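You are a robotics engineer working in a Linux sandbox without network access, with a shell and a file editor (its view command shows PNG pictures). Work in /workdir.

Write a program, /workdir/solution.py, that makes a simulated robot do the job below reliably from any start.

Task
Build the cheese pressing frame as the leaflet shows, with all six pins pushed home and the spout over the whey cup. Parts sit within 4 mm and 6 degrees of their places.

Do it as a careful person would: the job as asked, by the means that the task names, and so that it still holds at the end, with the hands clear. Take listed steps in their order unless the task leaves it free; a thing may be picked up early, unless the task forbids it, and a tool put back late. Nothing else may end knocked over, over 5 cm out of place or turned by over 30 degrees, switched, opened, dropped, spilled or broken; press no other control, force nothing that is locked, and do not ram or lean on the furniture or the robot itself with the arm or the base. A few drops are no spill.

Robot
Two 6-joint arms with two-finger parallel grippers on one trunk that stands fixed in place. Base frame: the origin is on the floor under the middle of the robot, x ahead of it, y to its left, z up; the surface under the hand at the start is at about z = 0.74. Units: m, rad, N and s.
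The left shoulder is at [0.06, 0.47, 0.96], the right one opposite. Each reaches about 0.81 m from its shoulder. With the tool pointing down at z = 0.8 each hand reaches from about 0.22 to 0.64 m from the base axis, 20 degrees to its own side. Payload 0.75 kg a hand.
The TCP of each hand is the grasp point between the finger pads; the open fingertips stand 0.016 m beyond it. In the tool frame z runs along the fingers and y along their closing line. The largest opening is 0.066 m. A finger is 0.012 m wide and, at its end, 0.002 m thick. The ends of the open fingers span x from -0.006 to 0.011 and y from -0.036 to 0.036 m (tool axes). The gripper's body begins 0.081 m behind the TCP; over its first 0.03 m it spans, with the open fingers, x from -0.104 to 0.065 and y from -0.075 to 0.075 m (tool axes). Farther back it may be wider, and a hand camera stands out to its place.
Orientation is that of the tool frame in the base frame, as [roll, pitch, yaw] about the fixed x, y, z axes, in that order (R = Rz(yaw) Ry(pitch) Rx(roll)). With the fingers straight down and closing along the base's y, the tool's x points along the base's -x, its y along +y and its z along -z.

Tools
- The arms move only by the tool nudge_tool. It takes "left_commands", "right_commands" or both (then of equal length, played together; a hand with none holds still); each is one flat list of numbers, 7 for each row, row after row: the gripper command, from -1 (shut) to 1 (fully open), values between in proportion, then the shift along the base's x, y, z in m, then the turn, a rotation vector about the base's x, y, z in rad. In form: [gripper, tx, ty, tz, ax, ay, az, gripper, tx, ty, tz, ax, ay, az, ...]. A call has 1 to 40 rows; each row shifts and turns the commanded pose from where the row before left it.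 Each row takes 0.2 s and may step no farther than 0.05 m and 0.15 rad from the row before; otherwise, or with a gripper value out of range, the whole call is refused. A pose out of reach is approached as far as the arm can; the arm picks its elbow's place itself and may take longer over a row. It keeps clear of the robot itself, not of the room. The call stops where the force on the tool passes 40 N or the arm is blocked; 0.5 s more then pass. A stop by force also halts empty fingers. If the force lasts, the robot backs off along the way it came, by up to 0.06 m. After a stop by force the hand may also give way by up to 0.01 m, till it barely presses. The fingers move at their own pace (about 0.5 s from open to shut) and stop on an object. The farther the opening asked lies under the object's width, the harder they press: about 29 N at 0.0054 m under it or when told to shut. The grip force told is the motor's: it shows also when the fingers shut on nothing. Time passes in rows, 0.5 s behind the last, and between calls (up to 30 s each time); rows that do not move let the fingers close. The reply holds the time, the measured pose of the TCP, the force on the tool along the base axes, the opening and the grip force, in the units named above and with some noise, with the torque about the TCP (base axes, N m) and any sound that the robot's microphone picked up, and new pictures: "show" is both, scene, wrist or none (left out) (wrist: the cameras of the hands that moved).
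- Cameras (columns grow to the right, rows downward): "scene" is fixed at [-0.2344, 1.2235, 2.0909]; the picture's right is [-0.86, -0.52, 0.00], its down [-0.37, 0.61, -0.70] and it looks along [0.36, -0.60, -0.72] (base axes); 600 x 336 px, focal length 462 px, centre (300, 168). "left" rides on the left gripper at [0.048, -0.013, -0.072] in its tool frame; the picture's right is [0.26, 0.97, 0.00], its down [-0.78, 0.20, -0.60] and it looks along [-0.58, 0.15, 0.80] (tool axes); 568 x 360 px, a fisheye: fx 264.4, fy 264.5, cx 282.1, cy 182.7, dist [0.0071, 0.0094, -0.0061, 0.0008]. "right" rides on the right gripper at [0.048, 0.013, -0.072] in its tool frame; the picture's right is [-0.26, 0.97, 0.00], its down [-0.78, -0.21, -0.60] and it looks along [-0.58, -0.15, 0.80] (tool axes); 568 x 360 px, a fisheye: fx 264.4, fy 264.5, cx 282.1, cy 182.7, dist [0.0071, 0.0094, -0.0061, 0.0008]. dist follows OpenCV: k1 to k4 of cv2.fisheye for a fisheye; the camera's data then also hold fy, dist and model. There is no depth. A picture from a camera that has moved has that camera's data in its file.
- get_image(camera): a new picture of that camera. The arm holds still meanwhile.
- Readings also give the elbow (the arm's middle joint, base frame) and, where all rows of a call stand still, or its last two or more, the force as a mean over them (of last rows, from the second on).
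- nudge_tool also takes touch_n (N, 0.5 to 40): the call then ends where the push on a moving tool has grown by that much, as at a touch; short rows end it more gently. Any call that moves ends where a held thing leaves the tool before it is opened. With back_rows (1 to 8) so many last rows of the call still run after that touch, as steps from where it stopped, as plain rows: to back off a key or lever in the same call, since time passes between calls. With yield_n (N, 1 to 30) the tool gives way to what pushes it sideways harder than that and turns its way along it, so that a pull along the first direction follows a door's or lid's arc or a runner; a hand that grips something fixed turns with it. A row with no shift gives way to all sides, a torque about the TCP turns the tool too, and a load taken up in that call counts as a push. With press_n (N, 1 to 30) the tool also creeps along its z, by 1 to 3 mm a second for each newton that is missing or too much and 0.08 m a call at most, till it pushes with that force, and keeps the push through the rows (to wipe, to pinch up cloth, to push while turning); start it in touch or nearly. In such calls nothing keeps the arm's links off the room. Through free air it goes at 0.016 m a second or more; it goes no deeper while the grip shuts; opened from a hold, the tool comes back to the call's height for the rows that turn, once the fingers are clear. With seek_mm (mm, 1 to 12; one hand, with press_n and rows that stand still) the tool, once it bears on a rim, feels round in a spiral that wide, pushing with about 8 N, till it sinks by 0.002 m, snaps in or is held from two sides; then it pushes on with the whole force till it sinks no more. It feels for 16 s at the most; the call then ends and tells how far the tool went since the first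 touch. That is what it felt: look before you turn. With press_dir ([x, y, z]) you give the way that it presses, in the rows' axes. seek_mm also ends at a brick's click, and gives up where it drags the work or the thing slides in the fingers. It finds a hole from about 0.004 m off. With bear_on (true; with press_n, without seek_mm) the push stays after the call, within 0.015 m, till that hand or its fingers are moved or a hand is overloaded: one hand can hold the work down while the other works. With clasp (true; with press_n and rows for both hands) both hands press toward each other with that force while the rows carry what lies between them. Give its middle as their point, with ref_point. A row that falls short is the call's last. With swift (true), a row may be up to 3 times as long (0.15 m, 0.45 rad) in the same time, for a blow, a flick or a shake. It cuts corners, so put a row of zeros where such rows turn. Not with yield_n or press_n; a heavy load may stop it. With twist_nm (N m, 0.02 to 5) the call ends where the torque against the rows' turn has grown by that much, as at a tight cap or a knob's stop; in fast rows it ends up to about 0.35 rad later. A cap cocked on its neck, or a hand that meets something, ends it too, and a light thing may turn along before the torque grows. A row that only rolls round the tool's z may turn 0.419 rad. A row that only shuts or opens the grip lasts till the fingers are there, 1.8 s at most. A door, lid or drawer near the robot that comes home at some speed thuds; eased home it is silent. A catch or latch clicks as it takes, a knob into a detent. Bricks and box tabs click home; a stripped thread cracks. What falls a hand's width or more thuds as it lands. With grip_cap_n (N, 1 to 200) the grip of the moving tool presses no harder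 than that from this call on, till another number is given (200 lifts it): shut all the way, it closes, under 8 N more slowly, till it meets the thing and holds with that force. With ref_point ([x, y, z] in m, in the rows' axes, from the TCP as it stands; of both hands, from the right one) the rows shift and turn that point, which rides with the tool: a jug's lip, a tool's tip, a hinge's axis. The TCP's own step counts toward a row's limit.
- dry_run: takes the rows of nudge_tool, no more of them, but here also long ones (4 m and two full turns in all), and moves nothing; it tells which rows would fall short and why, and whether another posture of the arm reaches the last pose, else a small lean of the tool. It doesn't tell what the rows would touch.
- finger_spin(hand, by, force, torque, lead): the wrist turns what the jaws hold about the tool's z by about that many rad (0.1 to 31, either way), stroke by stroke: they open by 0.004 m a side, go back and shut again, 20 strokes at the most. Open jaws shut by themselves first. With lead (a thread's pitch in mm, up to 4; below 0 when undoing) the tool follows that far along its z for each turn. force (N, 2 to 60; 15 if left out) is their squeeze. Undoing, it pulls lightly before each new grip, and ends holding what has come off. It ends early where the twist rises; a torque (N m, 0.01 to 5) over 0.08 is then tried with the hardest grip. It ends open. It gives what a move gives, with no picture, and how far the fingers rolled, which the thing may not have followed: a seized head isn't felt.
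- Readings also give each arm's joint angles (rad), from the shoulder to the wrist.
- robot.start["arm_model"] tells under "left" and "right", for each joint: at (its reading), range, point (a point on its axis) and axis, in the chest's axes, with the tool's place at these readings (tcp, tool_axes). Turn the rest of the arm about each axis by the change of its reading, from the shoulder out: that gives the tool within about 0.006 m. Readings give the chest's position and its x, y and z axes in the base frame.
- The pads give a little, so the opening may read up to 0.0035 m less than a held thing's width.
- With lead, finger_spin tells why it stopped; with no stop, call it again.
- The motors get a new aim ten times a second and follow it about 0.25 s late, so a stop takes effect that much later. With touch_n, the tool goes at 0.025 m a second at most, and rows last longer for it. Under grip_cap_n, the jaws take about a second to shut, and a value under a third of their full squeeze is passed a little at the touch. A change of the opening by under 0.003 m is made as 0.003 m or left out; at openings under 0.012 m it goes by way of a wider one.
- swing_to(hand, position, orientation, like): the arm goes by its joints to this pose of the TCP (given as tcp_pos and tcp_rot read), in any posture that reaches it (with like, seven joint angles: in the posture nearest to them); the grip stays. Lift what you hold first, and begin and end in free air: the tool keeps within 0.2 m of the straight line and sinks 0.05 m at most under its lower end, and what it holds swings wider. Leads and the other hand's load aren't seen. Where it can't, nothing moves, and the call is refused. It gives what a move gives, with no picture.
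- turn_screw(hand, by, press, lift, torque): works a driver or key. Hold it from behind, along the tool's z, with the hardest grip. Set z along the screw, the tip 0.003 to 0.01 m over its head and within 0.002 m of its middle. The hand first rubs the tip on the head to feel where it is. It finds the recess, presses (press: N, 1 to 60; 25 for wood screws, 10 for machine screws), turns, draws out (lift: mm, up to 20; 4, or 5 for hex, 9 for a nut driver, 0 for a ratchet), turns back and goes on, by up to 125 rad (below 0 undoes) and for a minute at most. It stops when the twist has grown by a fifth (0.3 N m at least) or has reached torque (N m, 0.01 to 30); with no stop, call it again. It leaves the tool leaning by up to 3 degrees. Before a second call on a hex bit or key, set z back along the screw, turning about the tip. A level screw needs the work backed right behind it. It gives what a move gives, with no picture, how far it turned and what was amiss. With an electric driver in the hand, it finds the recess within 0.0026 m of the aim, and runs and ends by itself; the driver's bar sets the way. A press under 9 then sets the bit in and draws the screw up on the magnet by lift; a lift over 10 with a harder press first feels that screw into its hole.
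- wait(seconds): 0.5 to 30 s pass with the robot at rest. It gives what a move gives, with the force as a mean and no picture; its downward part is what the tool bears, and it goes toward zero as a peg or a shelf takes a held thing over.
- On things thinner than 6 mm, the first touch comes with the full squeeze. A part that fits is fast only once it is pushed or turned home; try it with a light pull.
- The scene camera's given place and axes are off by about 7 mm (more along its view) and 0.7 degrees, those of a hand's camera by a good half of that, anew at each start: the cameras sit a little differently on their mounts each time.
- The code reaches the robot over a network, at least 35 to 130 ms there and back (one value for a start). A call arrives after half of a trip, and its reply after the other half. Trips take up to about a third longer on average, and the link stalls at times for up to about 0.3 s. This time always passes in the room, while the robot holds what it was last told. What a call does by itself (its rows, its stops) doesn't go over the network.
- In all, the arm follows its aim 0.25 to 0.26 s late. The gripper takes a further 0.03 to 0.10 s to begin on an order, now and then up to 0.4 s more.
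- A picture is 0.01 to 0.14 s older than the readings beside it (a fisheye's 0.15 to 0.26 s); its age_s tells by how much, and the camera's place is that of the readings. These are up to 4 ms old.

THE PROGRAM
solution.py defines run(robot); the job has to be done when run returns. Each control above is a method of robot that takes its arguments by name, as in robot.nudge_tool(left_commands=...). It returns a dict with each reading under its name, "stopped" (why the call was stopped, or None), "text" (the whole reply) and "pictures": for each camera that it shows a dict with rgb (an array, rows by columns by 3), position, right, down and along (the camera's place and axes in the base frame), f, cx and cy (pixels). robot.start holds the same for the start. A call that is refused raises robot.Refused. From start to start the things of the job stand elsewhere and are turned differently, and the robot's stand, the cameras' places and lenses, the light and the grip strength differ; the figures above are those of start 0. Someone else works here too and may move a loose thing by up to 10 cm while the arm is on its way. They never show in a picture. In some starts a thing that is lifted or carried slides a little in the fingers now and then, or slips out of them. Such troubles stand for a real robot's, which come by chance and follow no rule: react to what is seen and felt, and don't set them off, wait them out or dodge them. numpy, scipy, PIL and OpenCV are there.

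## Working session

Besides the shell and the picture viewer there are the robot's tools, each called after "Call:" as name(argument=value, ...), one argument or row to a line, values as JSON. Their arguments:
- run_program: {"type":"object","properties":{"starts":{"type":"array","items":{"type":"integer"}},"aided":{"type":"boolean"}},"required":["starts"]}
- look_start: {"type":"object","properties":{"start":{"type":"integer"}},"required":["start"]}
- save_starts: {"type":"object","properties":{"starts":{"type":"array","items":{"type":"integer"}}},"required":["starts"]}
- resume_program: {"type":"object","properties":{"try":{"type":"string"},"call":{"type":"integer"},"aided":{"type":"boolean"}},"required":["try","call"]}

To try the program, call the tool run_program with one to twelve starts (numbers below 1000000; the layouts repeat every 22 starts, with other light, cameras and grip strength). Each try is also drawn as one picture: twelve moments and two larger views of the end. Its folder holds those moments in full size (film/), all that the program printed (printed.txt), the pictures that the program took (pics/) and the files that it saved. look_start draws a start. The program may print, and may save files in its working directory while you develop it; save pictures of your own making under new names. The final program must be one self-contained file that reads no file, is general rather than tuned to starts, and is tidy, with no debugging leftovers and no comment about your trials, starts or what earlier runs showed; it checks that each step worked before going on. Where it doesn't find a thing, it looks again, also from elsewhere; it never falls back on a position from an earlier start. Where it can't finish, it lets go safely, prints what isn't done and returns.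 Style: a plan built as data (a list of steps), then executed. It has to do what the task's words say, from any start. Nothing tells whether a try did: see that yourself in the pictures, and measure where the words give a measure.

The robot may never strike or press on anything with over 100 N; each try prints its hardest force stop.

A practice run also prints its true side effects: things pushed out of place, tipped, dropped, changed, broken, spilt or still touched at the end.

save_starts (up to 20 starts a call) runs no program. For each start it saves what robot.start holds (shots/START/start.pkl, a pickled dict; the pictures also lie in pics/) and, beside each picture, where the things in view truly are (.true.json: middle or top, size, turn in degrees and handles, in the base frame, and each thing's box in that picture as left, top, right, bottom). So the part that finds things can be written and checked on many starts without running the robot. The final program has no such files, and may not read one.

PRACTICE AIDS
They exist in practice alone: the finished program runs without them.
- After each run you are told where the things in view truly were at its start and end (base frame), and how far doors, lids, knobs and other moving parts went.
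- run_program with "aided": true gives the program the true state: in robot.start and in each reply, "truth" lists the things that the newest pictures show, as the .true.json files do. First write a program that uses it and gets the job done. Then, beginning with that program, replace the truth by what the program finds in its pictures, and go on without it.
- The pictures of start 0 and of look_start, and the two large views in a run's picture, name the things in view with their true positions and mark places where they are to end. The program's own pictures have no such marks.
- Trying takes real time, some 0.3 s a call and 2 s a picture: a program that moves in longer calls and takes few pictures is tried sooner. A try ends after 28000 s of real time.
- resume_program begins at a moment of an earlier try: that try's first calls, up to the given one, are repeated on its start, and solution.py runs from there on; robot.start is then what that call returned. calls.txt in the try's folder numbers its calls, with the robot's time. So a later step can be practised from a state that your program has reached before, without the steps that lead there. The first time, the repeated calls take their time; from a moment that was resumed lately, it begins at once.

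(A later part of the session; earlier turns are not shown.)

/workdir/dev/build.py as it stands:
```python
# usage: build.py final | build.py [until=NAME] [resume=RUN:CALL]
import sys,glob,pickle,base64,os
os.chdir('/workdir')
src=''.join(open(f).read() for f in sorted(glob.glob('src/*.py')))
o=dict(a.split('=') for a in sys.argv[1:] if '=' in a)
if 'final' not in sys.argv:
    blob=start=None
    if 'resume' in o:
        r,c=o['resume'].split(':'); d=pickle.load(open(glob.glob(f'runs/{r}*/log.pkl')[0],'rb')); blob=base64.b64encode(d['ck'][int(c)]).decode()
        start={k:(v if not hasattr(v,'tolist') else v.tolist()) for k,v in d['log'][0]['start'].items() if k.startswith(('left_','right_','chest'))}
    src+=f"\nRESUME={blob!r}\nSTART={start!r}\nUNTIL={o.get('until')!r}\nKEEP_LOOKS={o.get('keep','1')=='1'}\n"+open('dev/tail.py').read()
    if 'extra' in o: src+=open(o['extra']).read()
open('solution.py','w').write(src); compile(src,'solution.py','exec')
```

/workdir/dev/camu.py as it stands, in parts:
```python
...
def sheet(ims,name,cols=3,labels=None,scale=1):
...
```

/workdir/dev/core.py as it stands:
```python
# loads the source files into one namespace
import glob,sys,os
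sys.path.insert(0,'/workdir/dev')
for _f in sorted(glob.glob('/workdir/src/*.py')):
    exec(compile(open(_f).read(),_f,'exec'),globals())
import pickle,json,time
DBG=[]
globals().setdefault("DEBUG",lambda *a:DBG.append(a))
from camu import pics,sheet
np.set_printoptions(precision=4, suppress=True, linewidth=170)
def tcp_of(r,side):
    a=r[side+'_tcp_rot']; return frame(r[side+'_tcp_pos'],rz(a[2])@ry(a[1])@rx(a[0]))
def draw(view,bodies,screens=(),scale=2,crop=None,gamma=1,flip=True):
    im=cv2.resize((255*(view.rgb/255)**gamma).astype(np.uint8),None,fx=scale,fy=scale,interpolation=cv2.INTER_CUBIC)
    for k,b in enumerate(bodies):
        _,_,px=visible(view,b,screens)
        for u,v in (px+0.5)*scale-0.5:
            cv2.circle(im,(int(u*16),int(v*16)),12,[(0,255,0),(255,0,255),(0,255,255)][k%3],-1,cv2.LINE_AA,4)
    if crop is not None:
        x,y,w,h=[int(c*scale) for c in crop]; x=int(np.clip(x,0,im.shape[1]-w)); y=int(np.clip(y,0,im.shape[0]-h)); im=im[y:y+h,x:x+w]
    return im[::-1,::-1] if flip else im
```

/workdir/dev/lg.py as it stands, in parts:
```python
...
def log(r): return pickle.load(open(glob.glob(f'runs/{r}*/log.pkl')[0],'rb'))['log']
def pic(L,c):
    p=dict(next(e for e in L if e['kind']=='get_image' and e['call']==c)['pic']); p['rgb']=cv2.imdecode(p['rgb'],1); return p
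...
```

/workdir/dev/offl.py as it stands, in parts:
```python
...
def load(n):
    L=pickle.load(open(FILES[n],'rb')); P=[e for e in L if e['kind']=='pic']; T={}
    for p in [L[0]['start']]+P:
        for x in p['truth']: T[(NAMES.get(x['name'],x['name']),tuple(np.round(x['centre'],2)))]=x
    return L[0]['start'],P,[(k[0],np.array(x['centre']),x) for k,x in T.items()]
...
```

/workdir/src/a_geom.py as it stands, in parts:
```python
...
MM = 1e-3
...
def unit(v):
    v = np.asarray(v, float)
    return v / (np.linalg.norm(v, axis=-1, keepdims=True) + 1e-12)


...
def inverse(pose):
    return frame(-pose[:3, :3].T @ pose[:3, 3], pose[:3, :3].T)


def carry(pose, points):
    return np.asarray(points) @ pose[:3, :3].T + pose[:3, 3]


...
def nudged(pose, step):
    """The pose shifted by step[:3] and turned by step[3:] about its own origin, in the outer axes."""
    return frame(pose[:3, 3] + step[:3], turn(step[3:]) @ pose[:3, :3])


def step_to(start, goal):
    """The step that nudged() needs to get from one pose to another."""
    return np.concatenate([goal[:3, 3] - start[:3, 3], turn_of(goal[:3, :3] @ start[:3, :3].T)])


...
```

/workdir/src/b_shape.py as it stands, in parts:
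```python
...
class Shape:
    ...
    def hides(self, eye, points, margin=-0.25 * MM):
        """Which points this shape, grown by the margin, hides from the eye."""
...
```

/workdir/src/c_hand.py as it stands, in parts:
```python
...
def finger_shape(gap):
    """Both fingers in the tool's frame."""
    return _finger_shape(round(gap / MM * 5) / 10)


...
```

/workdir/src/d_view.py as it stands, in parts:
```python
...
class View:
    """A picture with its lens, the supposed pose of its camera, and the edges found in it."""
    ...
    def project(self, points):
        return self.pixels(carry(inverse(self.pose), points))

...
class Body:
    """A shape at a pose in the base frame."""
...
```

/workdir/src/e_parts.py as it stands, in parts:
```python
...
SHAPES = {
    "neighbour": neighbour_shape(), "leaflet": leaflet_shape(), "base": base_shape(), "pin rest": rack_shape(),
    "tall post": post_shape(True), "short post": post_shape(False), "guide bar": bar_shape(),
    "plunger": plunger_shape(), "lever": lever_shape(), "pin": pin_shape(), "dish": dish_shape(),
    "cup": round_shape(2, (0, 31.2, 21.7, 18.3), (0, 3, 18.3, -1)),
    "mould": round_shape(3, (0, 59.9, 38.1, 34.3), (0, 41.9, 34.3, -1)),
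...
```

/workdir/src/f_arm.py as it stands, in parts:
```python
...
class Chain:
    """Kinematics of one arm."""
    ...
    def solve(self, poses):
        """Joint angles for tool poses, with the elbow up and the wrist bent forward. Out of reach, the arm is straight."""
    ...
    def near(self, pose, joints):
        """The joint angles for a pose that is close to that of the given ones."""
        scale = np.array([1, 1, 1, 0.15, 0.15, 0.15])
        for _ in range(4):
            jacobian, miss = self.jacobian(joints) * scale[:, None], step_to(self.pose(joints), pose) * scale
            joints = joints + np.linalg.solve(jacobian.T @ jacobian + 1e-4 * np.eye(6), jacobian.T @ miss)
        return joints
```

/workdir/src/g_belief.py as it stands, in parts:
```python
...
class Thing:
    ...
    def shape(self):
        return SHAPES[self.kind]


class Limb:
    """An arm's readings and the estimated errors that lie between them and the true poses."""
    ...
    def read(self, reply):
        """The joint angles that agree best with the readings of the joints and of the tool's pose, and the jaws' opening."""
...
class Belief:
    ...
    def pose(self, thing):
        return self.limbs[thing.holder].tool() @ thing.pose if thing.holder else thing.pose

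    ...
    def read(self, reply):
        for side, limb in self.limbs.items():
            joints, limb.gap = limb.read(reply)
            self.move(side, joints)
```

Call:
resume_program(
  try="017_start33",
  call=75,
)

```text
start 33: the program ran to its end; ended at 222 s after 49 calls; force stops 0; side effects: wj short post is still touched; picture: runs/018_start33/film.png
truly, at the start (base frame, m): tall post middle [0.583, 0.375, 0.753], turned 78.0 degrees; short post middle [0.522, 0.37, 0.753], turned 90.0 degrees; spouted dish middle [0.561, -0.198, 0.754], turned 6.0 degrees; baby cheese mould middle [0.681, -0.279, 0.77], turned 107.0 degrees; blue follower middle [0.376, -0.14, 0.755], turned -164.0 degrees; guide bar middle [0.451, 0.373, 0.749], turned -88.0 degrees; forked plunger middle [0.315, 0.296, 0.75], turned -127.0 degrees; press lever middle [0.557, 0.125, 0.751], turned -67.0 degrees; weight peg middle [0.447, -0.447, 0.78], turned -175.0 degrees; knobbed pin middle [0.424, 0.178, 0.748], turned -96.0 degrees; knobbed pin middle [0.274, 0.023, 0.748], turned -134.0 degrees; knobbed pin middle [0.343, -0.018, 0.748], turned -149.0 degrees; knobbed pin middle [0.26, -0.405, 0.75], turned 32.0 degrees; knobbed pin middle [0.267, -0.343, 0.756], turned -104.0 degrees; knobbed pin middle [0.389, -0.362, 0.748], turned -123.0 degrees; large iron weight middle [0.497, -0.327, 0.748], turned -112.0 degrees
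truly, at the end (base frame, m): tall post middle [0.583, 0.375, 0.753], turned 78.0 degrees; short post middle [0.436, -0.032, 0.891], turned 93.0 degrees; spouted dish middle [0.561, -0.198, 0.754], turned 6.0 degrees; baby cheese mould middle [0.681, -0.279, 0.77], turned 107.0 degrees; blue follower middle [0.376, -0.14, 0.755], turned -164.0 degrees; guide bar middle [0.451, 0.373, 0.749], turned -88.0 degrees; forked plunger middle [0.315, 0.296, 0.75], turned -127.0 degrees; press lever middle [0.557, 0.125, 0.751], turned -67.0 degrees; weight peg middle [0.447, -0.447, 0.78], turned -175.0 degrees; knobbed pin middle [0.424, 0.178, 0.748], turned -96.0 degrees; knobbed pin middle [0.274, 0.023, 0.748], turned -134.0 degrees; knobbed pin middle [0.343, -0.018, 0.748], turned -149.0 degrees; knobbed pin middle [0.26, -0.405, 0.75], turned 32.0 degrees; knobbed pin middle [0.267, -0.343, 0.756], turned -104.0 degrees; knobbed pin middle [0.389, -0.362, 0.748], turned -123.0 degrees; large iron weight middle [0.497, -0.327, 0.748], turned -112.0 degrees
[0, 0, 0, 12, 0, 0]  -0.4   0.4  -0.9   6.7   0.2   1.7 |  -0.4   0.4  -0.9   7.0   0.2   1.6 |  -0.3   0.7  -1.6   7.0   0.1   1.7
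[0, 0, 0, 12, 0, 0]  -0.2  -0.4   0.6   9.2   0.1   0.9 |  -0.2  -0.1   0.5  10.2   0.1   0.7 |  -0.1  -0.0  -0.1  11.2  -0.1   0.7
[0, 0, 0, -12, 0, 0]   0.0   1.6  -3.4  -8.9   0.2   9.0 |   0.0   1.6  -3.4  -9.0   0.2   8.9 |  -0.0   2.0  -4.3  -9.2   0.4   9.0
[0, 0, 0, -12, 0, 0]   0.5   0.3  -0.7 -10.6  -2.3  -1.8 |   0.5   0.5  -0.8 -12.9  -1.3  -2.0 |   0.5   0.8  -1.6 -15.4  -0.6  -2.0
[0, 0, 0, 0, 0, 12]   0.0   0.1  -0.3  -1.2  -0.5  13.8 |   0.0   0.1  -0.3  -1.2  -0.6  13.8 |   0.2   0.3  -0.6  -1.2  -0.8  13.8
[0, 0, 0, 0, 0, 12]  -0.2  -0.5   1.3   0.6  -0.5   8.4 |  -0.2  -0.5   1.3   0.6  -0.5   8.4 |  -0.2  -0.4   1.4   0.6  -0.7   8.3
[0, 0, 0, 0, 0, -12]   0.4   1.0  -1.5   2.5  -0.2  -6.1 |   0.4   1.2  -1.6   0.8  -0.2  -4.8 |   0.4   1.2  -1.7  -1.0   0.2  -4.5
[0, 0, 0, 0, 0, -12]  -0.2  -0.1  -0.1   1.3   1.5 -13.9 |  -0.2  -0.1  -0.1   1.3   1.7 -13.9 |  -0.1   0.3  -0.5   1.5   1.8 -14.0
[0, -12, 0, 0, 0, 0]   0.1   0.2  -1.0  -0.4  -0.0  -5.6 |   0.1   0.1  -0.9   0.6  -0.0  -6.6 |   0.3  -0.0  -1.0   2.1  -0.4  -6.8
[0, 12, 0, 0, 0, 0]  -0.3   0.1   1.0   4.9  -5.8  -2.1 |  -0.3   0.2   1.0   5.2  -5.9  -2.5 |  -0.2   0.3   1.5   5.1  -6.1  -2.3
[0, 0, -8, 0, 0, 0]  -0.2  -0.3  -0.1  -3.0   0.2   1.9 |  -0.2  -0.3  -0.1  -2.9   0.2   1.8 |  -0.2  -0.4  -0.1  -2.5   0.3   1.5
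[0, 0, 8, 0, 0, 0]   0.1   0.4  -0.5  -0.7  -0.0   0.4 |   0.1   0.4  -0.5  -0.7   0.0   0.4 |   0.1   0.2   0.3  -0.6  -0.0  -0.0
```

```bash
cd /workdir && cat > dev/x2.py <<'E'

def run(robot):
    ch = Chain('left', np.array([0, 0, 0.96])); f = lambda v: ' '.join(f'{1000*x:5.1f}' for x in v)
    limb = Limb.__new__(Limb); limb.side, limb.chain = 'left', ch
    r = robot.nudge_tool(left_commands=[-1, 0, 0, 0, 0, 0, 0] * 3); q = limb.read(r)[0]; out = []
    rng = np.random.default_rng(1)
    def go(tag, rows, **kw):
        nonlocal q
        r = robot.nudge_tool(left_commands=[float(v) for row in rows for v in (-1, *row)], **kw); q1 = limb.read(r)[0]
        out.append((tag, np.array(rows), q, q1, r)); q = q1
    Z = np.zeros(6)
    for k in range(8): go('zero', [Z, Z])
    for k in range(10): go('tiny', [rng.normal(0, 2e-5, 6), Z])
    for k in range(10):
        d = np.r_[rng.normal(0, 1e-3, 3), 0, 0, 0]; go('shift', [d, -d, Z])
    for k in range(10):
        d = np.r_[0, 0, 0, rng.normal(0, 3e-3, 3)]; go('turn', [d, -d, Z])
    for k in range(20): go('up', [np.r_[0, 0, 1e-3, 0, 0, 0], Z])
    for k in range(20): go('down', [np.r_[0, 0, -1e-3, 0, 0, 0], Z])
    pickle.dump(out, open('log.pkl', 'wb'))
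E
python dev/build.py extra=dev/x2.py
```

```text
(no output)
```

Call:
resume_program(
  try="017_start33",
  call=75,
)

```text
start 33: the program ran to its end; ended at 277 s after 79 calls; force stops 0; side effects: wj short post is still touched; wj short post does not stay where it was left; picture: runs/019_start33/film.png
truly, at the start (base frame, m): tall post middle [0.583, 0.375, 0.753], turned 78.0 degrees; short post middle [0.522, 0.37, 0.753], turned 90.0 degrees; spouted dish middle [0.561, -0.198, 0.754], turned 6.0 degrees; baby cheese mould middle [0.681, -0.279, 0.77], turned 107.0 degrees; blue follower middle [0.376, -0.14, 0.755], turned -164.0 degrees; guide bar middle [0.451, 0.373, 0.749], turned -88.0 degrees; forked plunger middle [0.315, 0.296, 0.75], turned -127.0 degrees; press lever middle [0.557, 0.125, 0.751], turned -67.0 degrees; weight peg middle [0.447, -0.447, 0.78], turned -175.0 degrees; knobbed pin middle [0.424, 0.178, 0.748], turned -96.0 degrees; knobbed pin middle [0.274, 0.023, 0.748], turned -134.0 degrees; knobbed pin middle [0.343, -0.018, 0.748], turned -149.0 degrees; knobbed pin middle [0.26, -0.405, 0.75], turned 32.0 degrees; knobbed pin middle [0.267, -0.343, 0.756], turned -104.0 degrees; knobbed pin middle [0.389, -0.362, 0.748], turned -123.0 degrees; large iron weight middle [0.497, -0.327, 0.748], turned -112.0 degrees
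truly, at the end (base frame, m): tall post middle [0.583, 0.375, 0.753], turned 78.0 degrees; short post middle [0.435, -0.034, 0.896], turned 93.0 degrees; spouted dish middle [0.561, -0.198, 0.754], turned 6.0 degrees; baby cheese mould middle [0.681, -0.279, 0.77], turned 107.0 degrees; blue follower middle [0.376, -0.14, 0.755], turned -164.0 degrees; guide bar middle [0.451, 0.373, 0.749], turned -88.0 degrees; forked plunger middle [0.315, 0.296, 0.75], turned -127.0 degrees; press lever middle [0.557, 0.125, 0.751], turned -67.0 degrees; weight peg middle [0.447, -0.447, 0.78], turned -175.0 degrees; knobbed pin middle [0.424, 0.178, 0.748], turned -96.0 degrees; knobbed pin middle [0.274, 0.023, 0.748], turned -134.0 degrees; knobbed pin middle [0.343, -0.018, 0.748], turned -149.0 degrees; knobbed pin middle [0.26, -0.405, 0.75], turned 32.0 degrees; knobbed pin middle [0.267, -0.343, 0.756], turned -104.0 degrees; knobbed pin middle [0.389, -0.362, 0.748], turned -123.0 degrees; large iron weight middle [0.497, -0.327, 0.748], turned -112.0 degrees
```

```bash
cd /workdir && cat > dev/t.py <<'E'
from lg import *
O=pickle.load(open('runs/019_start33/log.pkl','rb')); ch=Chain('left',np.array([0,0,0.96]))
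f=lambda v:' '.join(f'{1000*x:5.1f}' for x in v)
q0=O[0][2]; aim=ch.pose(q0)
for k,(tag,rows,a,b,r) in enumerate(O):
    for row in rows: aim=nudged(aim,row)
    print(tag[:2],f(ch.solve(aim)[0]-b),*(['|',f(b-q0)] if tag in('up','down') else []))
E
python dev/t.py
```

```text
ze   0.0  -0.5   1.5  -0.1   0.0  -0.0
ze   0.0  -0.6   1.6  -0.1   0.1  -0.0
ze   0.1  -0.5   1.7  -0.1   0.1  -0.0
ze  -0.0  -1.1   3.0   0.0  -0.0  -0.2
ze  -0.4  -2.0   3.6  -0.2   1.5  -0.1
ze  -0.3  -2.0   3.8  -0.2   1.6  -0.1
ze  -0.3  -2.1   3.7  -0.2   1.6  -0.1
ze  -0.3  -2.1   3.8  -0.2   1.6  -0.1
ti  -0.4  -2.1   3.9  -0.2   1.6  -0.2
ti  -0.5  -2.9   5.3  -0.0   1.5  -0.3
ti  -0.4  -2.9   5.3  -0.0   1.5  -0.4
ti  -0.3  -2.9   5.4   0.0   1.5  -0.4
ti  -0.3  -3.1   5.5   0.1   1.4  -0.4
ti  -0.2  -3.9   5.9  -0.2   1.4  -0.1
ti  -0.2  -3.9   5.8  -0.2   1.4  -0.0
ti  -0.2  -3.9   5.7  -0.3   1.4   0.0
ti  -0.2  -4.0   5.7  -0.3   1.6  -0.1
ti  -0.2  -4.0   5.5  -0.5   1.6   0.1
sh  -0.3  -4.0   5.5  -0.5   1.6   0.1
sh  -0.3  -4.3   5.4  -2.0   1.7   0.4
sh  -0.3  -4.6   6.0  -2.0   1.6   0.4
sh  -0.3  -4.6   6.0  -2.0   1.6   0.4
sh  -0.3  -5.1   6.4  -2.2   1.6   1.2
sh  -0.3  -5.1   6.4  -2.2   1.6   0.2
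sh  -0.4  -5.2   6.4  -2.1   1.5  -1.7
sh  -0.3  -5.2   6.4  -2.1   1.6  -1.7
sh  -0.2  -5.3   6.3  -2.4   1.8   0.0
sh  -0.3  -5.4   6.3  -2.4   1.8   0.0
tu  -0.3  -5.3   6.6   4.7   1.5  -5.8
tu  -0.3  -5.9   8.0   4.6   1.7  -6.0
tu  -0.3  -5.9   8.1   4.6   1.7  -6.0
tu  -0.3  -6.9   8.7   4.5   1.6  -5.9
tu  -0.3  -6.9   8.7   4.5   1.6  -5.9
tu  -1.2  -6.9   8.8   4.6   2.0  -6.8
tu  -1.2  -6.9   8.8   4.6   2.0  -6.8
tu  -1.2  -6.9   8.8   4.6   2.0  -6.8
tu  -1.2  -7.0   8.9   4.6   2.1  -6.8
tu  -1.3  -7.5  10.1   4.7   1.9  -6.9
up  -1.3  -9.1   9.6   7.1   2.5  -9.3 |   1.5   7.5 -10.6  -9.9  -2.1  13.2
up  -1.3 -10.7   8.7   8.5   2.8 -10.8 |   1.5   7.5 -10.4 -14.0  -1.8  18.2
up  -1.0 -12.4   8.3   6.1   1.6  -9.0 |   1.2   7.5 -10.6 -14.3  -0.1  19.9
up  -1.0 -14.0   7.5   5.9   2.1  -6.9 |   1.2   7.4 -10.6 -16.8  -0.0  21.3
up  -1.1 -15.3   7.1   5.3   2.8  -7.1 |   1.3   7.1 -10.8 -18.8  -0.1  25.1
up  -1.1 -17.5   7.7   5.8   3.2  -8.7 |   1.2   7.6 -12.2 -22.0   0.1  30.2
up  -1.1 -18.9   7.2   5.4   2.7  -7.9 |   1.3   7.4 -12.4 -24.3   1.2  33.0
up  -1.2 -20.1   6.9   6.2   3.3  -8.5 |   1.3   6.9 -12.9 -27.7   1.1  37.1
up  -1.3 -21.8   6.7   4.9   3.8  -7.9 |   1.4   7.0 -13.5 -29.1   1.2  40.0
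up  -1.1 -22.2   5.8   6.1   2.8  -8.5 |   1.3   5.8 -13.4 -33.1   2.9  44.2
up  -1.2 -23.4   5.5   6.0   3.3  -8.1 |   1.4   5.4 -13.8 -35.6   3.0  47.3
up  -1.3 -25.2   6.1   5.7   3.7  -8.4 |   1.5   5.7 -15.3 -38.0   3.2  51.2
up  -1.1 -26.6   5.6   6.0   2.6  -7.9 |   1.3   5.4 -15.6 -41.0   4.9  54.3
up  -1.3 -27.7   5.2   3.5   2.8  -5.8 |   1.5   5.0 -16.0 -41.2   5.3  55.7
up  -1.4 -29.0   5.6   4.8   3.5  -6.5 |   1.6   4.6 -17.3 -45.2   5.3  60.0
up  -1.5 -29.9   7.2   7.0   4.3 -10.2 |   1.7   3.9 -19.7 -50.0   5.2  67.2
up  -1.4 -31.3   7.4   6.2   2.9  -7.6 |   1.6   3.8 -20.8 -51.9   7.2  68.2
up  -1.5 -32.7   6.7   5.4   3.7  -8.0 |   1.6   3.7 -21.0 -53.8   7.1  72.1
up  -1.5 -32.8   5.7   5.8   3.3  -9.4 |   1.7   2.2 -20.9 -56.8   8.1  77.1
up  -1.2 -34.5   8.5   7.0   3.7 -10.1 |   1.4   2.3 -24.6 -60.7   8.4  81.3
do  -1.2 -32.5   9.8   9.6   3.1 -13.5 |   1.4   1.9 -24.9 -60.7   8.4  81.2
do  -1.2 -30.1  11.6  12.4   2.6 -15.4 |   1.4   1.0 -25.9 -60.8   8.1  79.6
do  -1.5 -28.3  12.7  11.1   1.7 -13.7 |   1.7   0.8 -26.1 -56.8   8.4  74.3
do  -1.4 -26.4  13.8  13.8   1.4 -17.3 |   1.6   0.5 -26.4 -56.8   8.1  74.3
do  -1.3 -24.5  14.7  13.5   0.5 -15.0 |   1.5   0.2 -26.4 -53.9   8.3  68.4
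do  -1.4 -22.7  15.9  14.1  -0.3 -15.2 |   1.6  -0.1 -26.8 -51.7   8.4  65.1
do  -1.2 -20.1  16.2  12.1  -0.6 -13.8 |   1.4  -1.1 -26.2 -47.1   8.1  60.2
do  -1.2 -18.4  17.1  14.8  -1.3 -17.4 |   1.4  -1.2 -26.3 -47.1   8.2  60.2
do  -1.2 -16.8  17.9  15.7  -1.7 -18.7 |   1.4  -1.1 -26.3 -45.3   7.9  58.0
do  -1.1 -15.3  18.5  16.3  -2.2 -18.6 |   1.3  -1.1 -26.1 -43.2   7.9  54.3
do  -1.1 -13.8  19.4  13.9  -1.8 -17.0 |   1.3  -1.0 -26.2 -38.1   6.8  49.2
do  -1.1 -12.2  20.1  11.5  -2.5 -13.6 |   1.3  -0.9 -26.1 -33.0   7.0  42.2
do  -1.4 -10.1  19.3  12.0  -1.4 -14.1 |   1.6  -1.4 -24.6 -30.9   5.3  39.2
do  -1.4  -8.8  17.8   9.9  -2.0 -10.7 |   1.6  -1.1 -22.3 -26.1   5.2  32.2
do  -1.1  -7.3  18.4  12.4  -2.3 -14.4 |   1.3  -0.9 -22.2 -26.0   4.9  32.3
do  -1.3  -5.1  17.6  12.6  -1.0 -14.0 |   1.5  -1.5 -20.7 -23.5   3.1  28.5
do  -1.4  -3.9  18.1  12.8  -1.8 -15.3 |   1.6  -1.1 -20.4 -21.0   3.3  26.2
do  -1.3  -3.2  19.3  13.2  -2.0 -15.8 |   1.5  -0.0 -21.0 -18.7   3.0  23.2
do  -1.2  -1.9  18.4  11.9  -2.4 -12.6 |   1.4   0.3 -19.3 -14.7   2.8  16.5
do  -1.5  -2.4  19.0  11.9  -1.5 -13.8 |   1.7   2.5 -19.3 -12.1   1.4  14.2
```

```bash
cd /workdir && cat > dev/x2.py <<'E'

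def run(robot):
    ch = Chain('left', np.array([0, 0, 0.96])); f = lambda v: ' '.join(f'{1000*x:5.1f}' for x in v)
    limb = Limb.__new__(Limb); limb.side, limb.chain = 'left', ch
    r = robot.nudge_tool(left_commands=[-1, 0, 0, 0.02, 0, 0, 0] * 3); aim = limb.read(r)[0] + np.array([-7, 0, -17, 33, 28, -38]) * 1e-3
    def go(*ds, rest=1):
        nonlocal aim
        rows = []
        for d in ds:
            new = aim + np.array(d) * 1e-3; rows.append(step_to(ch.pose(aim), ch.pose(new))); aim = new
        r = robot.nudge_tool(left_commands=[float(v) for row in rows + [np.zeros(6)] * rest for v in (-1, *row)])
        return aim - limb.read(r)[0]
    s = 1
    for tag, make, rest in (('a', lambda w, b: [w], 1), ('a0', lambda w, b: [w], 0), ('b', lambda w, b: [w + b], 1), ('c', lambda w, b: [b, w], 1), ('d', lambda w, b: [b + 0.7 * w, 0.3 * w], 1), ('e', lambda w, b: [(w + b) / 4] * 4, 1), ('f', lambda w, b: [w + b], 4)):
        w = s * np.array([0, 0, 0, 10, 10, 10.]); s = -s; go(2 * w); E = []
        for k in range(10):
            E.append(go(*make(w, np.array([2, 14, 5, 0, 0, 0.]) * (-1) ** k), rest=rest))
        E = np.array(E); print(tag, f(E.mean(0)), '| sd', f(E.std(0)), '| q4', f(E[:, 3]))
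E
python dev/build.py extra=dev/x2.py
```

```text
(no output)
```

Call:
resume_program(
  try="017_start33",
  call=75,
)

```text
start 33: the program ran to its end; ended at 287 s after 78 calls; force stops 0; side effects: wj short post is still touched; picture: runs/020_start33/film.png
truly, at the start (base frame, m): tall post middle [0.583, 0.375, 0.753], turned 78.0 degrees; short post middle [0.522, 0.37, 0.753], turned 90.0 degrees; spouted dish middle [0.561, -0.198, 0.754], turned 6.0 degrees; baby cheese mould middle [0.681, -0.279, 0.77], turned 107.0 degrees; blue follower middle [0.376, -0.14, 0.755], turned -164.0 degrees; guide bar middle [0.451, 0.373, 0.749], turned -88.0 degrees; forked plunger middle [0.315, 0.296, 0.75], turned -127.0 degrees; press lever middle [0.557, 0.125, 0.751], turned -67.0 degrees; weight peg middle [0.447, -0.447, 0.78], turned -175.0 degrees; knobbed pin middle [0.424, 0.178, 0.748], turned -96.0 degrees; knobbed pin middle [0.274, 0.023, 0.748], turned -134.0 degrees; knobbed pin middle [0.343, -0.018, 0.748], turned -149.0 degrees; knobbed pin middle [0.26, -0.405, 0.75], turned 32.0 degrees; knobbed pin middle [0.267, -0.343, 0.756], turned -104.0 degrees; knobbed pin middle [0.389, -0.362, 0.748], turned -123.0 degrees; large iron weight middle [0.497, -0.327, 0.748], turned -112.0 degrees
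truly, at the end (base frame, m): tall post middle [0.583, 0.375, 0.753], turned 78.0 degrees; short post middle [0.409, -0.044, 0.959], turned 93.0 degrees; spouted dish middle [0.561, -0.198, 0.754], turned 6.0 degrees; baby cheese mould middle [0.681, -0.279, 0.77], turned 107.0 degrees; blue follower middle [0.376, -0.14, 0.755], turned -164.0 degrees; guide bar middle [0.451, 0.373, 0.749], turned -88.0 degrees; forked plunger middle [0.315, 0.296, 0.75], turned -127.0 degrees; press lever middle [0.557, 0.125, 0.751], turned -67.0 degrees; weight peg middle [0.447, -0.447, 0.78], turned -175.0 degrees; knobbed pin middle [0.424, 0.178, 0.748], turned -96.0 degrees; knobbed pin middle [0.274, 0.023, 0.748], turned -134.0 degrees; knobbed pin middle [0.343, -0.018, 0.748], turned -149.0 degrees; knobbed pin middle [0.26, -0.405, 0.75], turned 32.0 degrees; knobbed pin middle [0.267, -0.343, 0.756], turned -104.0 degrees; knobbed pin middle [0.389, -0.362, 0.748], turned -123.0 degrees; large iron weight middle [0.497, -0.327, 0.748], turned -112.0 degrees
a  -7.5   3.5  -5.4  47.4  30.5 -47.1 | sd   0.2   1.1   2.2   4.8   2.7   3.7 | q4  52.2  40.2  46.1  51.0  56.1  45.2  46.2  40.4  50.2  46.0
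a0  -8.6   7.5  -2.6  44.7  22.0 -54.2 | sd   0.1   0.7   0.7   4.9   3.2   6.5 | q4  41.3  47.0  40.1  39.0  41.1  50.6  38.5  48.0  52.1  49.0
b  -8.8  16.6  -1.0  49.3  30.0 -48.8 | sd   1.2   6.9   2.6   3.1   2.3   3.1 | q4  47.3  50.2  55.4  44.2  49.2  52.2  45.9  51.3  47.2  50.1
c  -9.1  17.4  -1.2  43.0  21.3 -52.5 | sd   1.0   7.0   3.6   3.2   3.0   3.4 | q4  43.2  47.2  42.4  44.2  41.1  42.2  37.0  46.0  39.2  47.1
d  -9.2  18.3  -4.2  50.2  31.5 -49.2 | sd   1.0   7.0   2.5   3.9   3.2   3.6 | q4  42.3  53.9  48.3  53.2  49.2  54.1  49.8  47.3  55.8  48.0
e  -9.3  18.6  -2.0  42.7  23.5 -49.4 | sd   1.0   7.0   2.3   3.1   3.0   3.2 | q4  43.1  46.9  37.1  46.3  46.1  42.1  40.3  44.2  38.9  41.9
f  -9.7  17.3   1.8  48.5  28.6 -48.2 | sd   1.1   7.0   2.3   1.4   2.9   2.0 | q4  47.0  48.2  50.3  49.1  47.3  48.3  49.8  46.0  49.1  50.3
```

```bash
cd /workdir && python - <<'E'
s=open('dev/x2.py').read()
s=s[:s.index("    s = 1\n")]+'''    s = 1; out = {}
    for size, rest in ((1.5, 1), (3, 1), (6, 1), (12, 1), (6, 5), (12, 5), (3, 3), (25, 1)):
        w = s * np.array([0, 0, 0, 1, 1, 1.]); s = -s; go(10 * w); go(5 * w); go(size * w)
        E = np.array([go(size * w, rest=rest) for k in range(14 if size < 20 else 8)]); out[size, rest] = E
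        print(size, rest, f(E.mean(0)[3:]), '| sd', f(E.std(0)[3:]), '| q4', f(E[:, 3] - E[:, 3].mean()))
    pickle.dump(out, open('log.pkl', 'wb'))
'''
open('dev/x2.py','w').write(s)
E
python dev/build.py extra=dev/x2.py
```

```text
(no output)
```

Call:
resume_program(
  try="017_start33",
  call=75,
)

```text
start 33: the program ran to its end; ended at 351 s after 131 calls; force stops 0; side effects: wj short post is still touched; picture: runs/021_start33/film.png
truly, at the start (base frame, m): tall post middle [0.583, 0.375, 0.753], turned 78.0 degrees; short post middle [0.522, 0.37, 0.753], turned 90.0 degrees; spouted dish middle [0.561, -0.198, 0.754], turned 6.0 degrees; baby cheese mould middle [0.681, -0.279, 0.77], turned 107.0 degrees; blue follower middle [0.376, -0.14, 0.755], turned -164.0 degrees; guide bar middle [0.451, 0.373, 0.749], turned -88.0 degrees; forked plunger middle [0.315, 0.296, 0.75], turned -127.0 degrees; press lever middle [0.557, 0.125, 0.751], turned -67.0 degrees; weight peg middle [0.447, -0.447, 0.78], turned -175.0 degrees; knobbed pin middle [0.424, 0.178, 0.748], turned -96.0 degrees; knobbed pin middle [0.274, 0.023, 0.748], turned -134.0 degrees; knobbed pin middle [0.343, -0.018, 0.748], turned -149.0 degrees; knobbed pin middle [0.26, -0.405, 0.75], turned 32.0 degrees; knobbed pin middle [0.267, -0.343, 0.756], turned -104.0 degrees; knobbed pin middle [0.389, -0.362, 0.748], turned -123.0 degrees; large iron weight middle [0.497, -0.327, 0.748], turned -112.0 degrees
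truly, at the end (base frame, m): tall post middle [0.583, 0.375, 0.753], turned 78.0 degrees; short post middle [0.528, 0.001, 0.942], turned 95.0 degrees; spouted dish middle [0.561, -0.198, 0.754], turned 6.0 degrees; baby cheese mould middle [0.681, -0.279, 0.77], turned 107.0 degrees; blue follower middle [0.376, -0.14, 0.755], turned -164.0 degrees; guide bar middle [0.451, 0.373, 0.749], turned -88.0 degrees; forked plunger middle [0.315, 0.296, 0.75], turned -127.0 degrees; press lever middle [0.557, 0.125, 0.751], turned -67.0 degrees; weight peg middle [0.447, -0.447, 0.78], turned -175.0 degrees; knobbed pin middle [0.424, 0.178, 0.748], turned -96.0 degrees; knobbed pin middle [0.274, 0.023, 0.748], turned -134.0 degrees; knobbed pin middle [0.343, -0.018, 0.748], turned -149.0 degrees; knobbed pin middle [0.26, -0.405, 0.75], turned 32.0 degrees; knobbed pin middle [0.267, -0.343, 0.756], turned -104.0 degrees; knobbed pin middle [0.389, -0.362, 0.748], turned -123.0 degrees; large iron weight middle [0.497, -0.327, 0.748], turned -112.0 degrees
1.5 1  44.8  28.7 -45.8 | sd   2.8   3.4   2.9 | q4   1.0   2.7   4.1  -1.2   0.4  -5.1  -3.6  -1.2   0.4   1.9   5.4  -3.2  -1.6  -0.0
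3 1  41.5  20.7 -48.4 | sd   5.4   2.4   5.5 | q4  -3.8  -5.8  -6.7   8.2  -3.8  -6.8   9.0   6.3   5.1   2.2  -0.9  -3.8   3.5  -2.7
6 1  46.0  29.1 -46.3 | sd   3.6   3.3   4.0 | q4   0.9  -4.2  -8.6  -2.6   2.0   0.8   1.6   2.6   4.5   1.8  -4.0   1.8  -1.1   4.6
12 1  44.0  19.6 -51.8 | sd   3.5   4.2   4.4 | q4  -0.3   2.8   3.4  -1.3   3.9  -1.4  -2.3  -0.6  -4.3  -9.2   1.6   3.7   3.6   0.5
6 5  43.5  24.5 -42.2 | sd   4.7   2.7   4.3 | q4  -1.5  -3.0  -7.1  -6.8  -0.6   5.2  -2.3   1.9   7.9  -0.2   5.8  -5.7   0.4   6.0
12 5  40.6  14.9 -47.2 | sd   5.6   3.5   6.0 | q4   6.9   4.9   6.0   1.2   0.7  -3.9   1.2  -8.9  -2.1 -11.9  -3.2   8.2   2.9  -2.2
3 3  41.6  19.1 -39.8 | sd   5.8   2.3   7.3 | q4   4.3  -0.2   2.7  -3.2  -6.9  -5.8   4.0   7.0  12.0  -3.0  -6.2  -3.1  -7.3   5.7
25 1  38.7   6.0 -43.8 | sd   5.4   3.5   5.2 | q4   7.0  -6.1   3.8   6.9  -9.1  -1.4  -2.1   1.0
```

```bash
cd /workdir && cat > dev/x2.py <<'E'

def run(robot):
    ch = Chain('left', np.array([0, 0, 0.96])); f = lambda v: ' '.join(f'{1000*x:.0f}' for x in v)
    limb = Limb.__new__(Limb); limb.side, limb.chain = 'left', ch; out = []
    print(robot.start['left_tcp_pos'], robot.start['left_tcp_rot'])
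    for axis in (5, 3, 4):
        Q = []
        for k in range(24):
            d = np.zeros(6); d[axis] = 0.002
            r = robot.nudge_tool(left_commands=[1, *map(float, d), 1, 0, 0, 0, 0, 0, 0]); Q.append(limb.read(r)[0]); out.append((d, r))
        D = np.diff(Q, axis=0)
        for j in (3, 4, 5): print('xyz'[axis - 3], 'q', j + 1, f(D[:, j]))
    pickle.dump(out, open('log.pkl', 'wb'))
E
python dev/build.py extra=dev/x2.py
```

```text
(no output)
```

Call:
run_program(
  starts=[33],
)

```text
start 33: the program ran to its end; ended at 68 s after 72 calls; force stops 0; side effects: none; picture: runs/022_start33/film.png
truly, at the start (base frame, m): tall post middle [0.583, 0.375, 0.753], turned 78.0 degrees; short post middle [0.522, 0.37, 0.753], turned 90.0 degrees; spouted dish middle [0.561, -0.198, 0.754], turned 6.0 degrees; baby cheese mould middle [0.681, -0.279, 0.77], turned 107.0 degrees; blue follower middle [0.376, -0.14, 0.755], turned -164.0 degrees; guide bar middle [0.451, 0.373, 0.749], turned -88.0 degrees; forked plunger middle [0.315, 0.296, 0.75], turned -127.0 degrees; press lever middle [0.557, 0.125, 0.751], turned -67.0 degrees; weight peg middle [0.447, -0.447, 0.78], turned -175.0 degrees; knobbed pin middle [0.424, 0.178, 0.748], turned -96.0 degrees; knobbed pin middle [0.274, 0.023, 0.748], turned -134.0 degrees; knobbed pin middle [0.343, -0.018, 0.748], turned -149.0 degrees; knobbed pin middle [0.26, -0.405, 0.75], turned 32.0 degrees; knobbed pin middle [0.267, -0.343, 0.756], turned -104.0 degrees; knobbed pin middle [0.389, -0.362, 0.748], turned -123.0 degrees; large iron weight middle [0.497, -0.327, 0.748], turned -112.0 degrees
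truly, at the end (base frame, m): tall post middle [0.583, 0.375, 0.753], turned 78.0 degrees; short post middle [0.522, 0.37, 0.753], turned 90.0 degrees; spouted dish middle [0.561, -0.198, 0.754], turned 6.0 degrees; baby cheese mould middle [0.681, -0.279, 0.77], turned 107.0 degrees; blue follower middle [0.376, -0.14, 0.755], turned -164.0 degrees; guide bar middle [0.451, 0.373, 0.749], turned -88.0 degrees; forked plunger middle [0.315, 0.296, 0.75], turned -127.0 degrees; press lever middle [0.557, 0.125, 0.751], turned -67.0 degrees; weight peg middle [0.447, -0.447, 0.78], turned -175.0 degrees; knobbed pin middle [0.424, 0.178, 0.748], turned -96.0 degrees; knobbed pin middle [0.274, 0.023, 0.748], turned -134.0 degrees; knobbed pin middle [0.343, -0.018, 0.748], turned -149.0 degrees; knobbed pin middle [0.26, -0.405, 0.75], turned 32.0 degrees; knobbed pin middle [0.267, -0.343, 0.756], turned -104.0 degrees; knobbed pin middle [0.389, -0.362, 0.748], turned -123.0 degrees; large iron weight middle [0.497, -0.327, 0.748], turned -112.0 degrees
[0.2876, 0.0196, 1.0515] [3.124, -0.009, 3.138]
z q 4 0 -3 0 0 -0 2 -0 0 -0 0 -0 -2 2 0 0 -0 1 -0 -0 -1 -0 -0 -0
z q 5 0 4 0 0 -0 -2 -0 0 -0 -1 -0 -6 14 0 0 -0 -1 -0 -0 -9 -0 -1 -0
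z q 6 0 9 0 0 0 5 -0 0 -0 -0 -0 5 7 0 0 -0 7 -0 -0 7 -0 -0 -0
x q 4 -4 -0 0 0 -5 2 -0 0 -5 -0 -0 0 0 0 -6 0 -0 -0 -0 0 0 0 -5
x q 5 8 -0 0 -0 16 0 -0 -0 16 -0 -0 0 -0 -0 21 0 -0 0 10 4 1 -0 -0
x q 6 7 -0 0 0 -0 0 -0 0 0 -0 0 -0 0 0 0 0 0 -0 -0 -0 -0 0 0
y q 4 0 0 0 11 0 0 0 0 0 10 -0 -0 0 -0 9 0 -0 0 0 8 -0 0 0
y q 5 21 -0 0 10 -2 -0 -0 0 -0 5 -0 0 -0 0 2 -0 -0 0 0 23 0 0 -0
y q 6 0 0 0 -0 -0 0 0 0 0 -0 -0 -0 0 0 -2 0 -0 0 0 0 -0 0 -0
```

```bash
cd /workdir; cat > dev/x2.py <<'E'

def run(robot):
    def show(r): print(r['clock'], r['left_tcp_pos'], r['left_tcp_rot'], r['left_wrist_force'], r['stopped'], [l for l in r['text'].split('\n') if not l.startswith(('left_', 'right_', 'chest', 'clock'))])
    def go(rows, **kw): r = robot.nudge_tool(left_commands=[float(v) for row in rows for v in (-1, *row, 0, 0, 0)], **kw); show(r); return r
    go([(0, 0, 0)])
    for off in ((0.002, 0.001), (-0.003, 0.002)):
        go([(*off, 0)])
        go([(0, 0, 0)] * 3, press_n=10, seek_mm=4, press_dir=[0, 0, -1])
        robot.get_image(camera='left')
        r = go([(0, 0, 0.005)] * 11); go([(0, 0, -0.004)] * 3)
E
python dev/build.py extra=dev/x2.py
```

```text
(no output)
```

Call:
resume_program(
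  try="017_start33",
  call=86,
)

```text
start 33: the program ran to its end; ended at 244 s after 11 calls; force stops 2, the hardest at 40 N; side effects: wj short post is still touched; picture: runs/023_start33/film.png
truly, at the start (base frame, m): tall post middle [0.583, 0.375, 0.753], turned 78.0 degrees; short post middle [0.522, 0.37, 0.753], turned 90.0 degrees; spouted dish middle [0.561, -0.198, 0.754], turned 6.0 degrees; baby cheese mould middle [0.681, -0.279, 0.77], turned 107.0 degrees; blue follower middle [0.376, -0.14, 0.755], turned -164.0 degrees; guide bar middle [0.451, 0.373, 0.749], turned -88.0 degrees; forked plunger middle [0.315, 0.296, 0.75], turned -127.0 degrees; press lever middle [0.557, 0.125, 0.751], turned -67.0 degrees; weight peg middle [0.447, -0.447, 0.78], turned -175.0 degrees; knobbed pin middle [0.424, 0.178, 0.748], turned -96.0 degrees; knobbed pin middle [0.274, 0.023, 0.748], turned -134.0 degrees; knobbed pin middle [0.343, -0.018, 0.748], turned -149.0 degrees; knobbed pin middle [0.26, -0.405, 0.75], turned 32.0 degrees; knobbed pin middle [0.267, -0.343, 0.756], turned -104.0 degrees; knobbed pin middle [0.389, -0.362, 0.748], turned -123.0 degrees; large iron weight middle [0.497, -0.327, 0.748], turned -112.0 degrees
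truly, at the end (base frame, m): tall post middle [0.583, 0.375, 0.753], turned 78.0 degrees; short post middle [0.43, -0.035, 0.838], turned 90.0 degrees; spouted dish middle [0.561, -0.198, 0.754], turned 6.0 degrees; baby cheese mould middle [0.681, -0.279, 0.77], turned 107.0 degrees; blue follower middle [0.376, -0.14, 0.755], turned -164.0 degrees; guide bar middle [0.451, 0.373, 0.749], turned -88.0 degrees; forked plunger middle [0.315, 0.296, 0.75], turned -127.0 degrees; press lever middle [0.557, 0.125, 0.751], turned -67.0 degrees; weight peg middle [0.447, -0.447, 0.78], turned -175.0 degrees; knobbed pin middle [0.424, 0.178, 0.748], turned -96.0 degrees; knobbed pin middle [0.274, 0.023, 0.748], turned -134.0 degrees; knobbed pin middle [0.343, -0.018, 0.748], turned -149.0 degrees; knobbed pin middle [0.26, -0.405, 0.75], turned 32.0 degrees; knobbed pin middle [0.267, -0.343, 0.756], turned -104.0 degrees; knobbed pin middle [0.389, -0.362, 0.748], turned -123.0 degrees; large iron weight middle [0.497, -0.327, 0.748], turned -112.0 degrees
ft joints allow a turn about the tool's z of: [4.363, -1.745]"]
211.2 [0.4383, -0.0239, 0.9027] [3.107, -1.077, -1.546] [-2.5, 1.2, -1.1] None ["left joints allow a turn about the tool's z of: [4.363, -1.745]"]
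217.6 [0.4393, -0.0235, 0.8654] [3.134, -1.11, -1.574] [-1.7, 0.2, 2.6] stopped in row 3 (left hand): it sank and bears again, or is held from two sides; the commanded pose is now the measured one ["left joints allow a turn about the tool's z of: [4.189, -1.92]", 'the left tool went since the first touch: [-0.0016, 0.0021, -0.035]', 'stopped in row 3 (left hand): it sank and bears again, or is held from two sides; the commanded pose is now the measured one']
220.7 [0.438, -0.0222, 0.8662] [3.086, -1.052, -1.536] [2.5, -3.0, -3.3] stopped in row 11 (left hand): the force on the tool passed its limit at 40 N (the readings are from after the stop); the commanded pose is now the measured one ["left joints allow a turn about the tool's z of: [4.189, -1.745]", 'stops so far: 1, the hardest at 40 N', 'stopped in row 11 (left hand): the force on the tool passed its limit at 40 N (the readings are from after the stop); the commanded pose is now the measured one']
221.8 [0.4395, -0.0231, 0.8658] [3.105, -1.072, -1.552] [-2.3, 3.0, 6.8] None ["left joints allow a turn about the tool's z of: [4.189, -1.745]", 'stops so far: 1, the hardest at 40 N']
222.6 [0.4396, -0.0229, 0.8658] [3.108, -1.079, -1.553] [4.1, -3.5, 5.8] None ["left joints allow a turn about the tool's z of: [4.189, -1.745]", 'stops so far: 1, the hardest at 40 N']
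239.9 [0.4388, -0.024, 0.8631] [3.138, -1.096, -1.548] [7.3, -6.2, 7.7] None ["left joints allow a turn about the tool's z of: [4.189, -1.92]", 'the left tool went since the first touch: [-0.0015, -0.0011, -0.0029]', 'stops so far: 1, the hardest at 40 N']
242.3 [0.437, -0.0205, 0.8666] [3.135, -1.049, -1.548] [-0.4, 0.9, 1.4] stopped in row 10 (left hand): the force on the tool passed its limit at 40 N (the readings are from after the stop); the commanded pose is now the measured one ["left joints allow a turn about the tool's z of: [4.189, -1.745]", 'stops so far: 2, the hardest at 40 N', 'stopped in row 10 (left hand): the force on the tool passed its limit at 40 N (the readings are from after the stop); the commanded pose is now the measured one']
243.5 [0.4385, -0.0222, 0.8649] [3.137, -1.066, -1.543] [-2.7, 3.6, 6.5] None ["left joints allow a turn about the tool's z of: [4.189, -1.745]", 'stops so far: 2, the hardest at 40 N']
```

```bash
cd /workdir && python dev/lg.py 017 161 167 170 176 both f=pin:0,0,0 s=3.4 w=140,130 c=4
```

```text
(no output)
```

View /workdir/v/a.png

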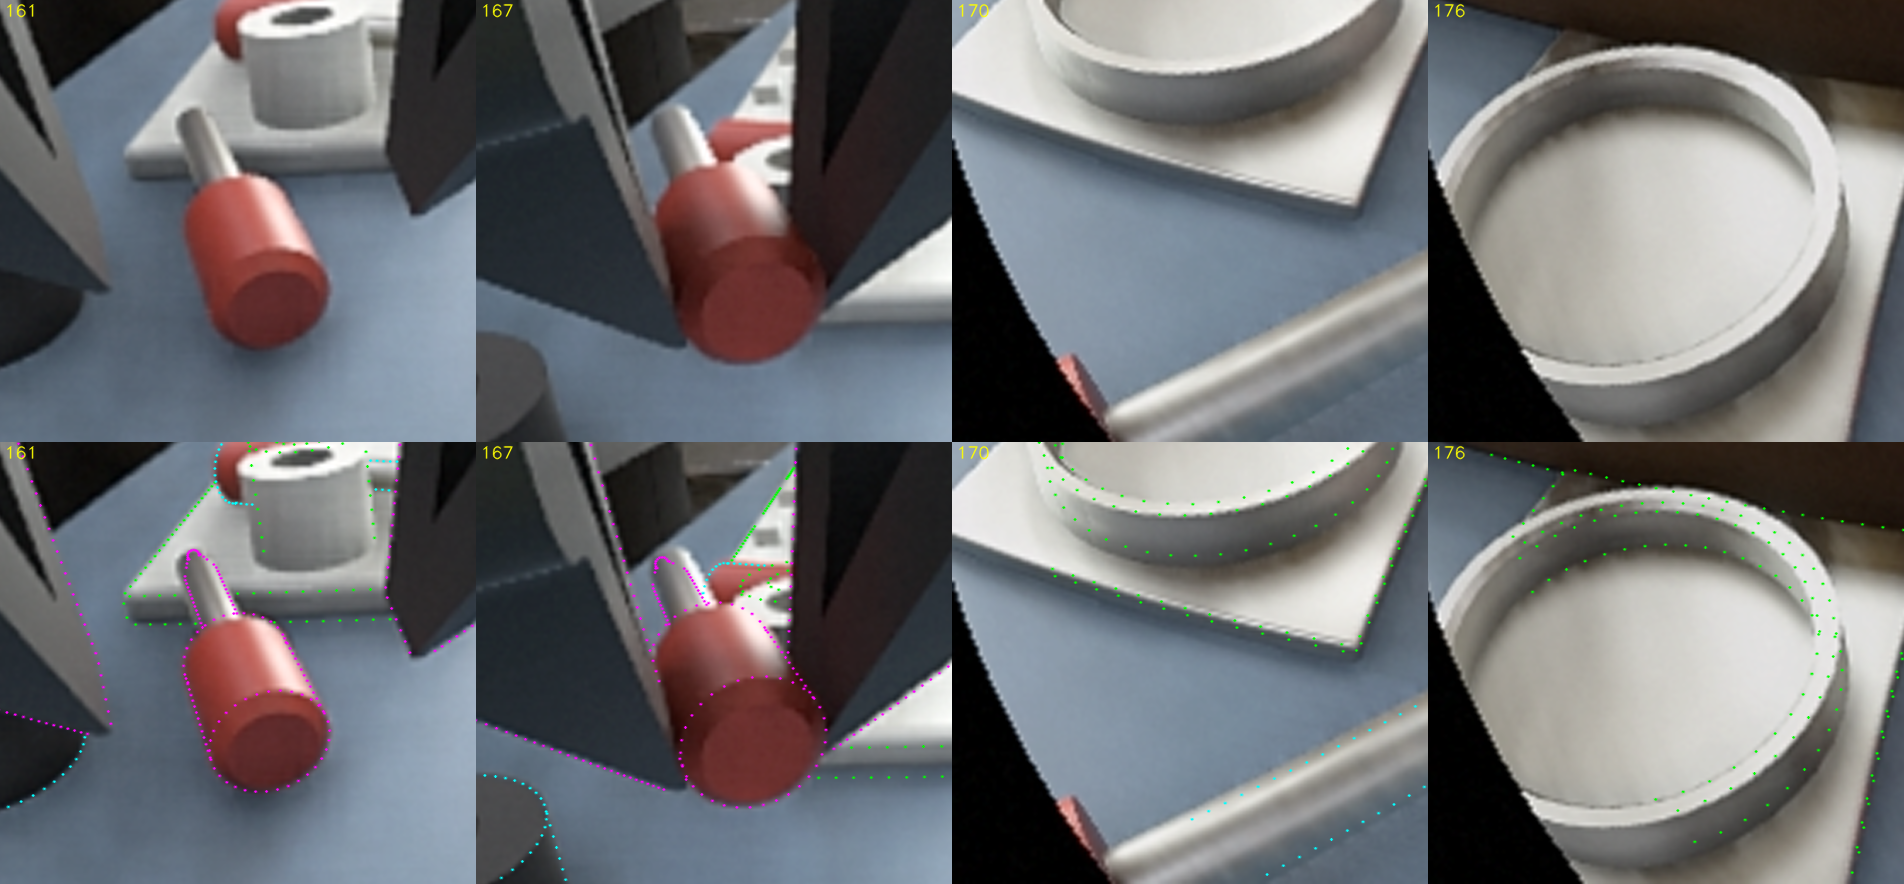

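```bash
cd /workdir && cat > dev/near.py <<'E'
# near.py RUN[,RUN] kind x,y,z axis n : closest side views of a point on a kind
from lg import *
kind=sys.argv[2].replace('_',' '); pt=np.array(eval(sys.argv[3]))*MM; ax=eval(sys.argv[4]); n=int(sys.argv[5]); W=eval(sys.argv[6]) if len(sys.argv)>6 else (120,110); C=[]
for r in sys.argv[1].split(','):
    L=log(r)
    for s in L:
        if s['kind']!='snap': continue
        v=None
        for k,p,shown,h in s['things']:
            if k!=kind or not shown: continue
            v=v or View(pic(L,s['call'])); v.pose=s['camera']; w=carry(p,pt); px=v.project(w); ray=w-v.pose[:3,3]
            if not (40<px[0]<528 and 30<px[1]<330) or np.hypot(*(px-v.centre))>235: continue
            B=[Body(SHAPES[a],b) for a,b,_,_ in s['things'] if b is not p]+[Body(finger_shape(g),t) for t,g in s['tools'].values()]
            if any(b.shape.hides(carry(inverse(b.pose),v.pose[:3,3]),carry(inverse(b.pose),[w]),1*MM)[0] for b in B): continue
            C.append((np.linalg.norm(ray)/(np.linalg.norm(np.cross(unit(ray),p[:3,ax]))**2 if ax is not None else 1),r,s['call'],v,px,[Body(SHAPES[k],p)],B))
C.sort(key=lambda c:c[0]); C=C[:n]; sc=1900/n/W[0]
sheet([np.ascontiguousarray(draw(c[3],c[5]*l,c[6],scale=sc,crop=(c[4][0]-W[0]/2,c[4][1]-W[1]/2,*W),gamma=.85)) for l in (0,1) for c in C],'v/a.png',len(C),[f'{c[1]}:{c[2]}' for c in C]*2)
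E
python dev/near.py 012,015,017 pin 12,0,0 0 3 150,110
```

```text
(no output)
```

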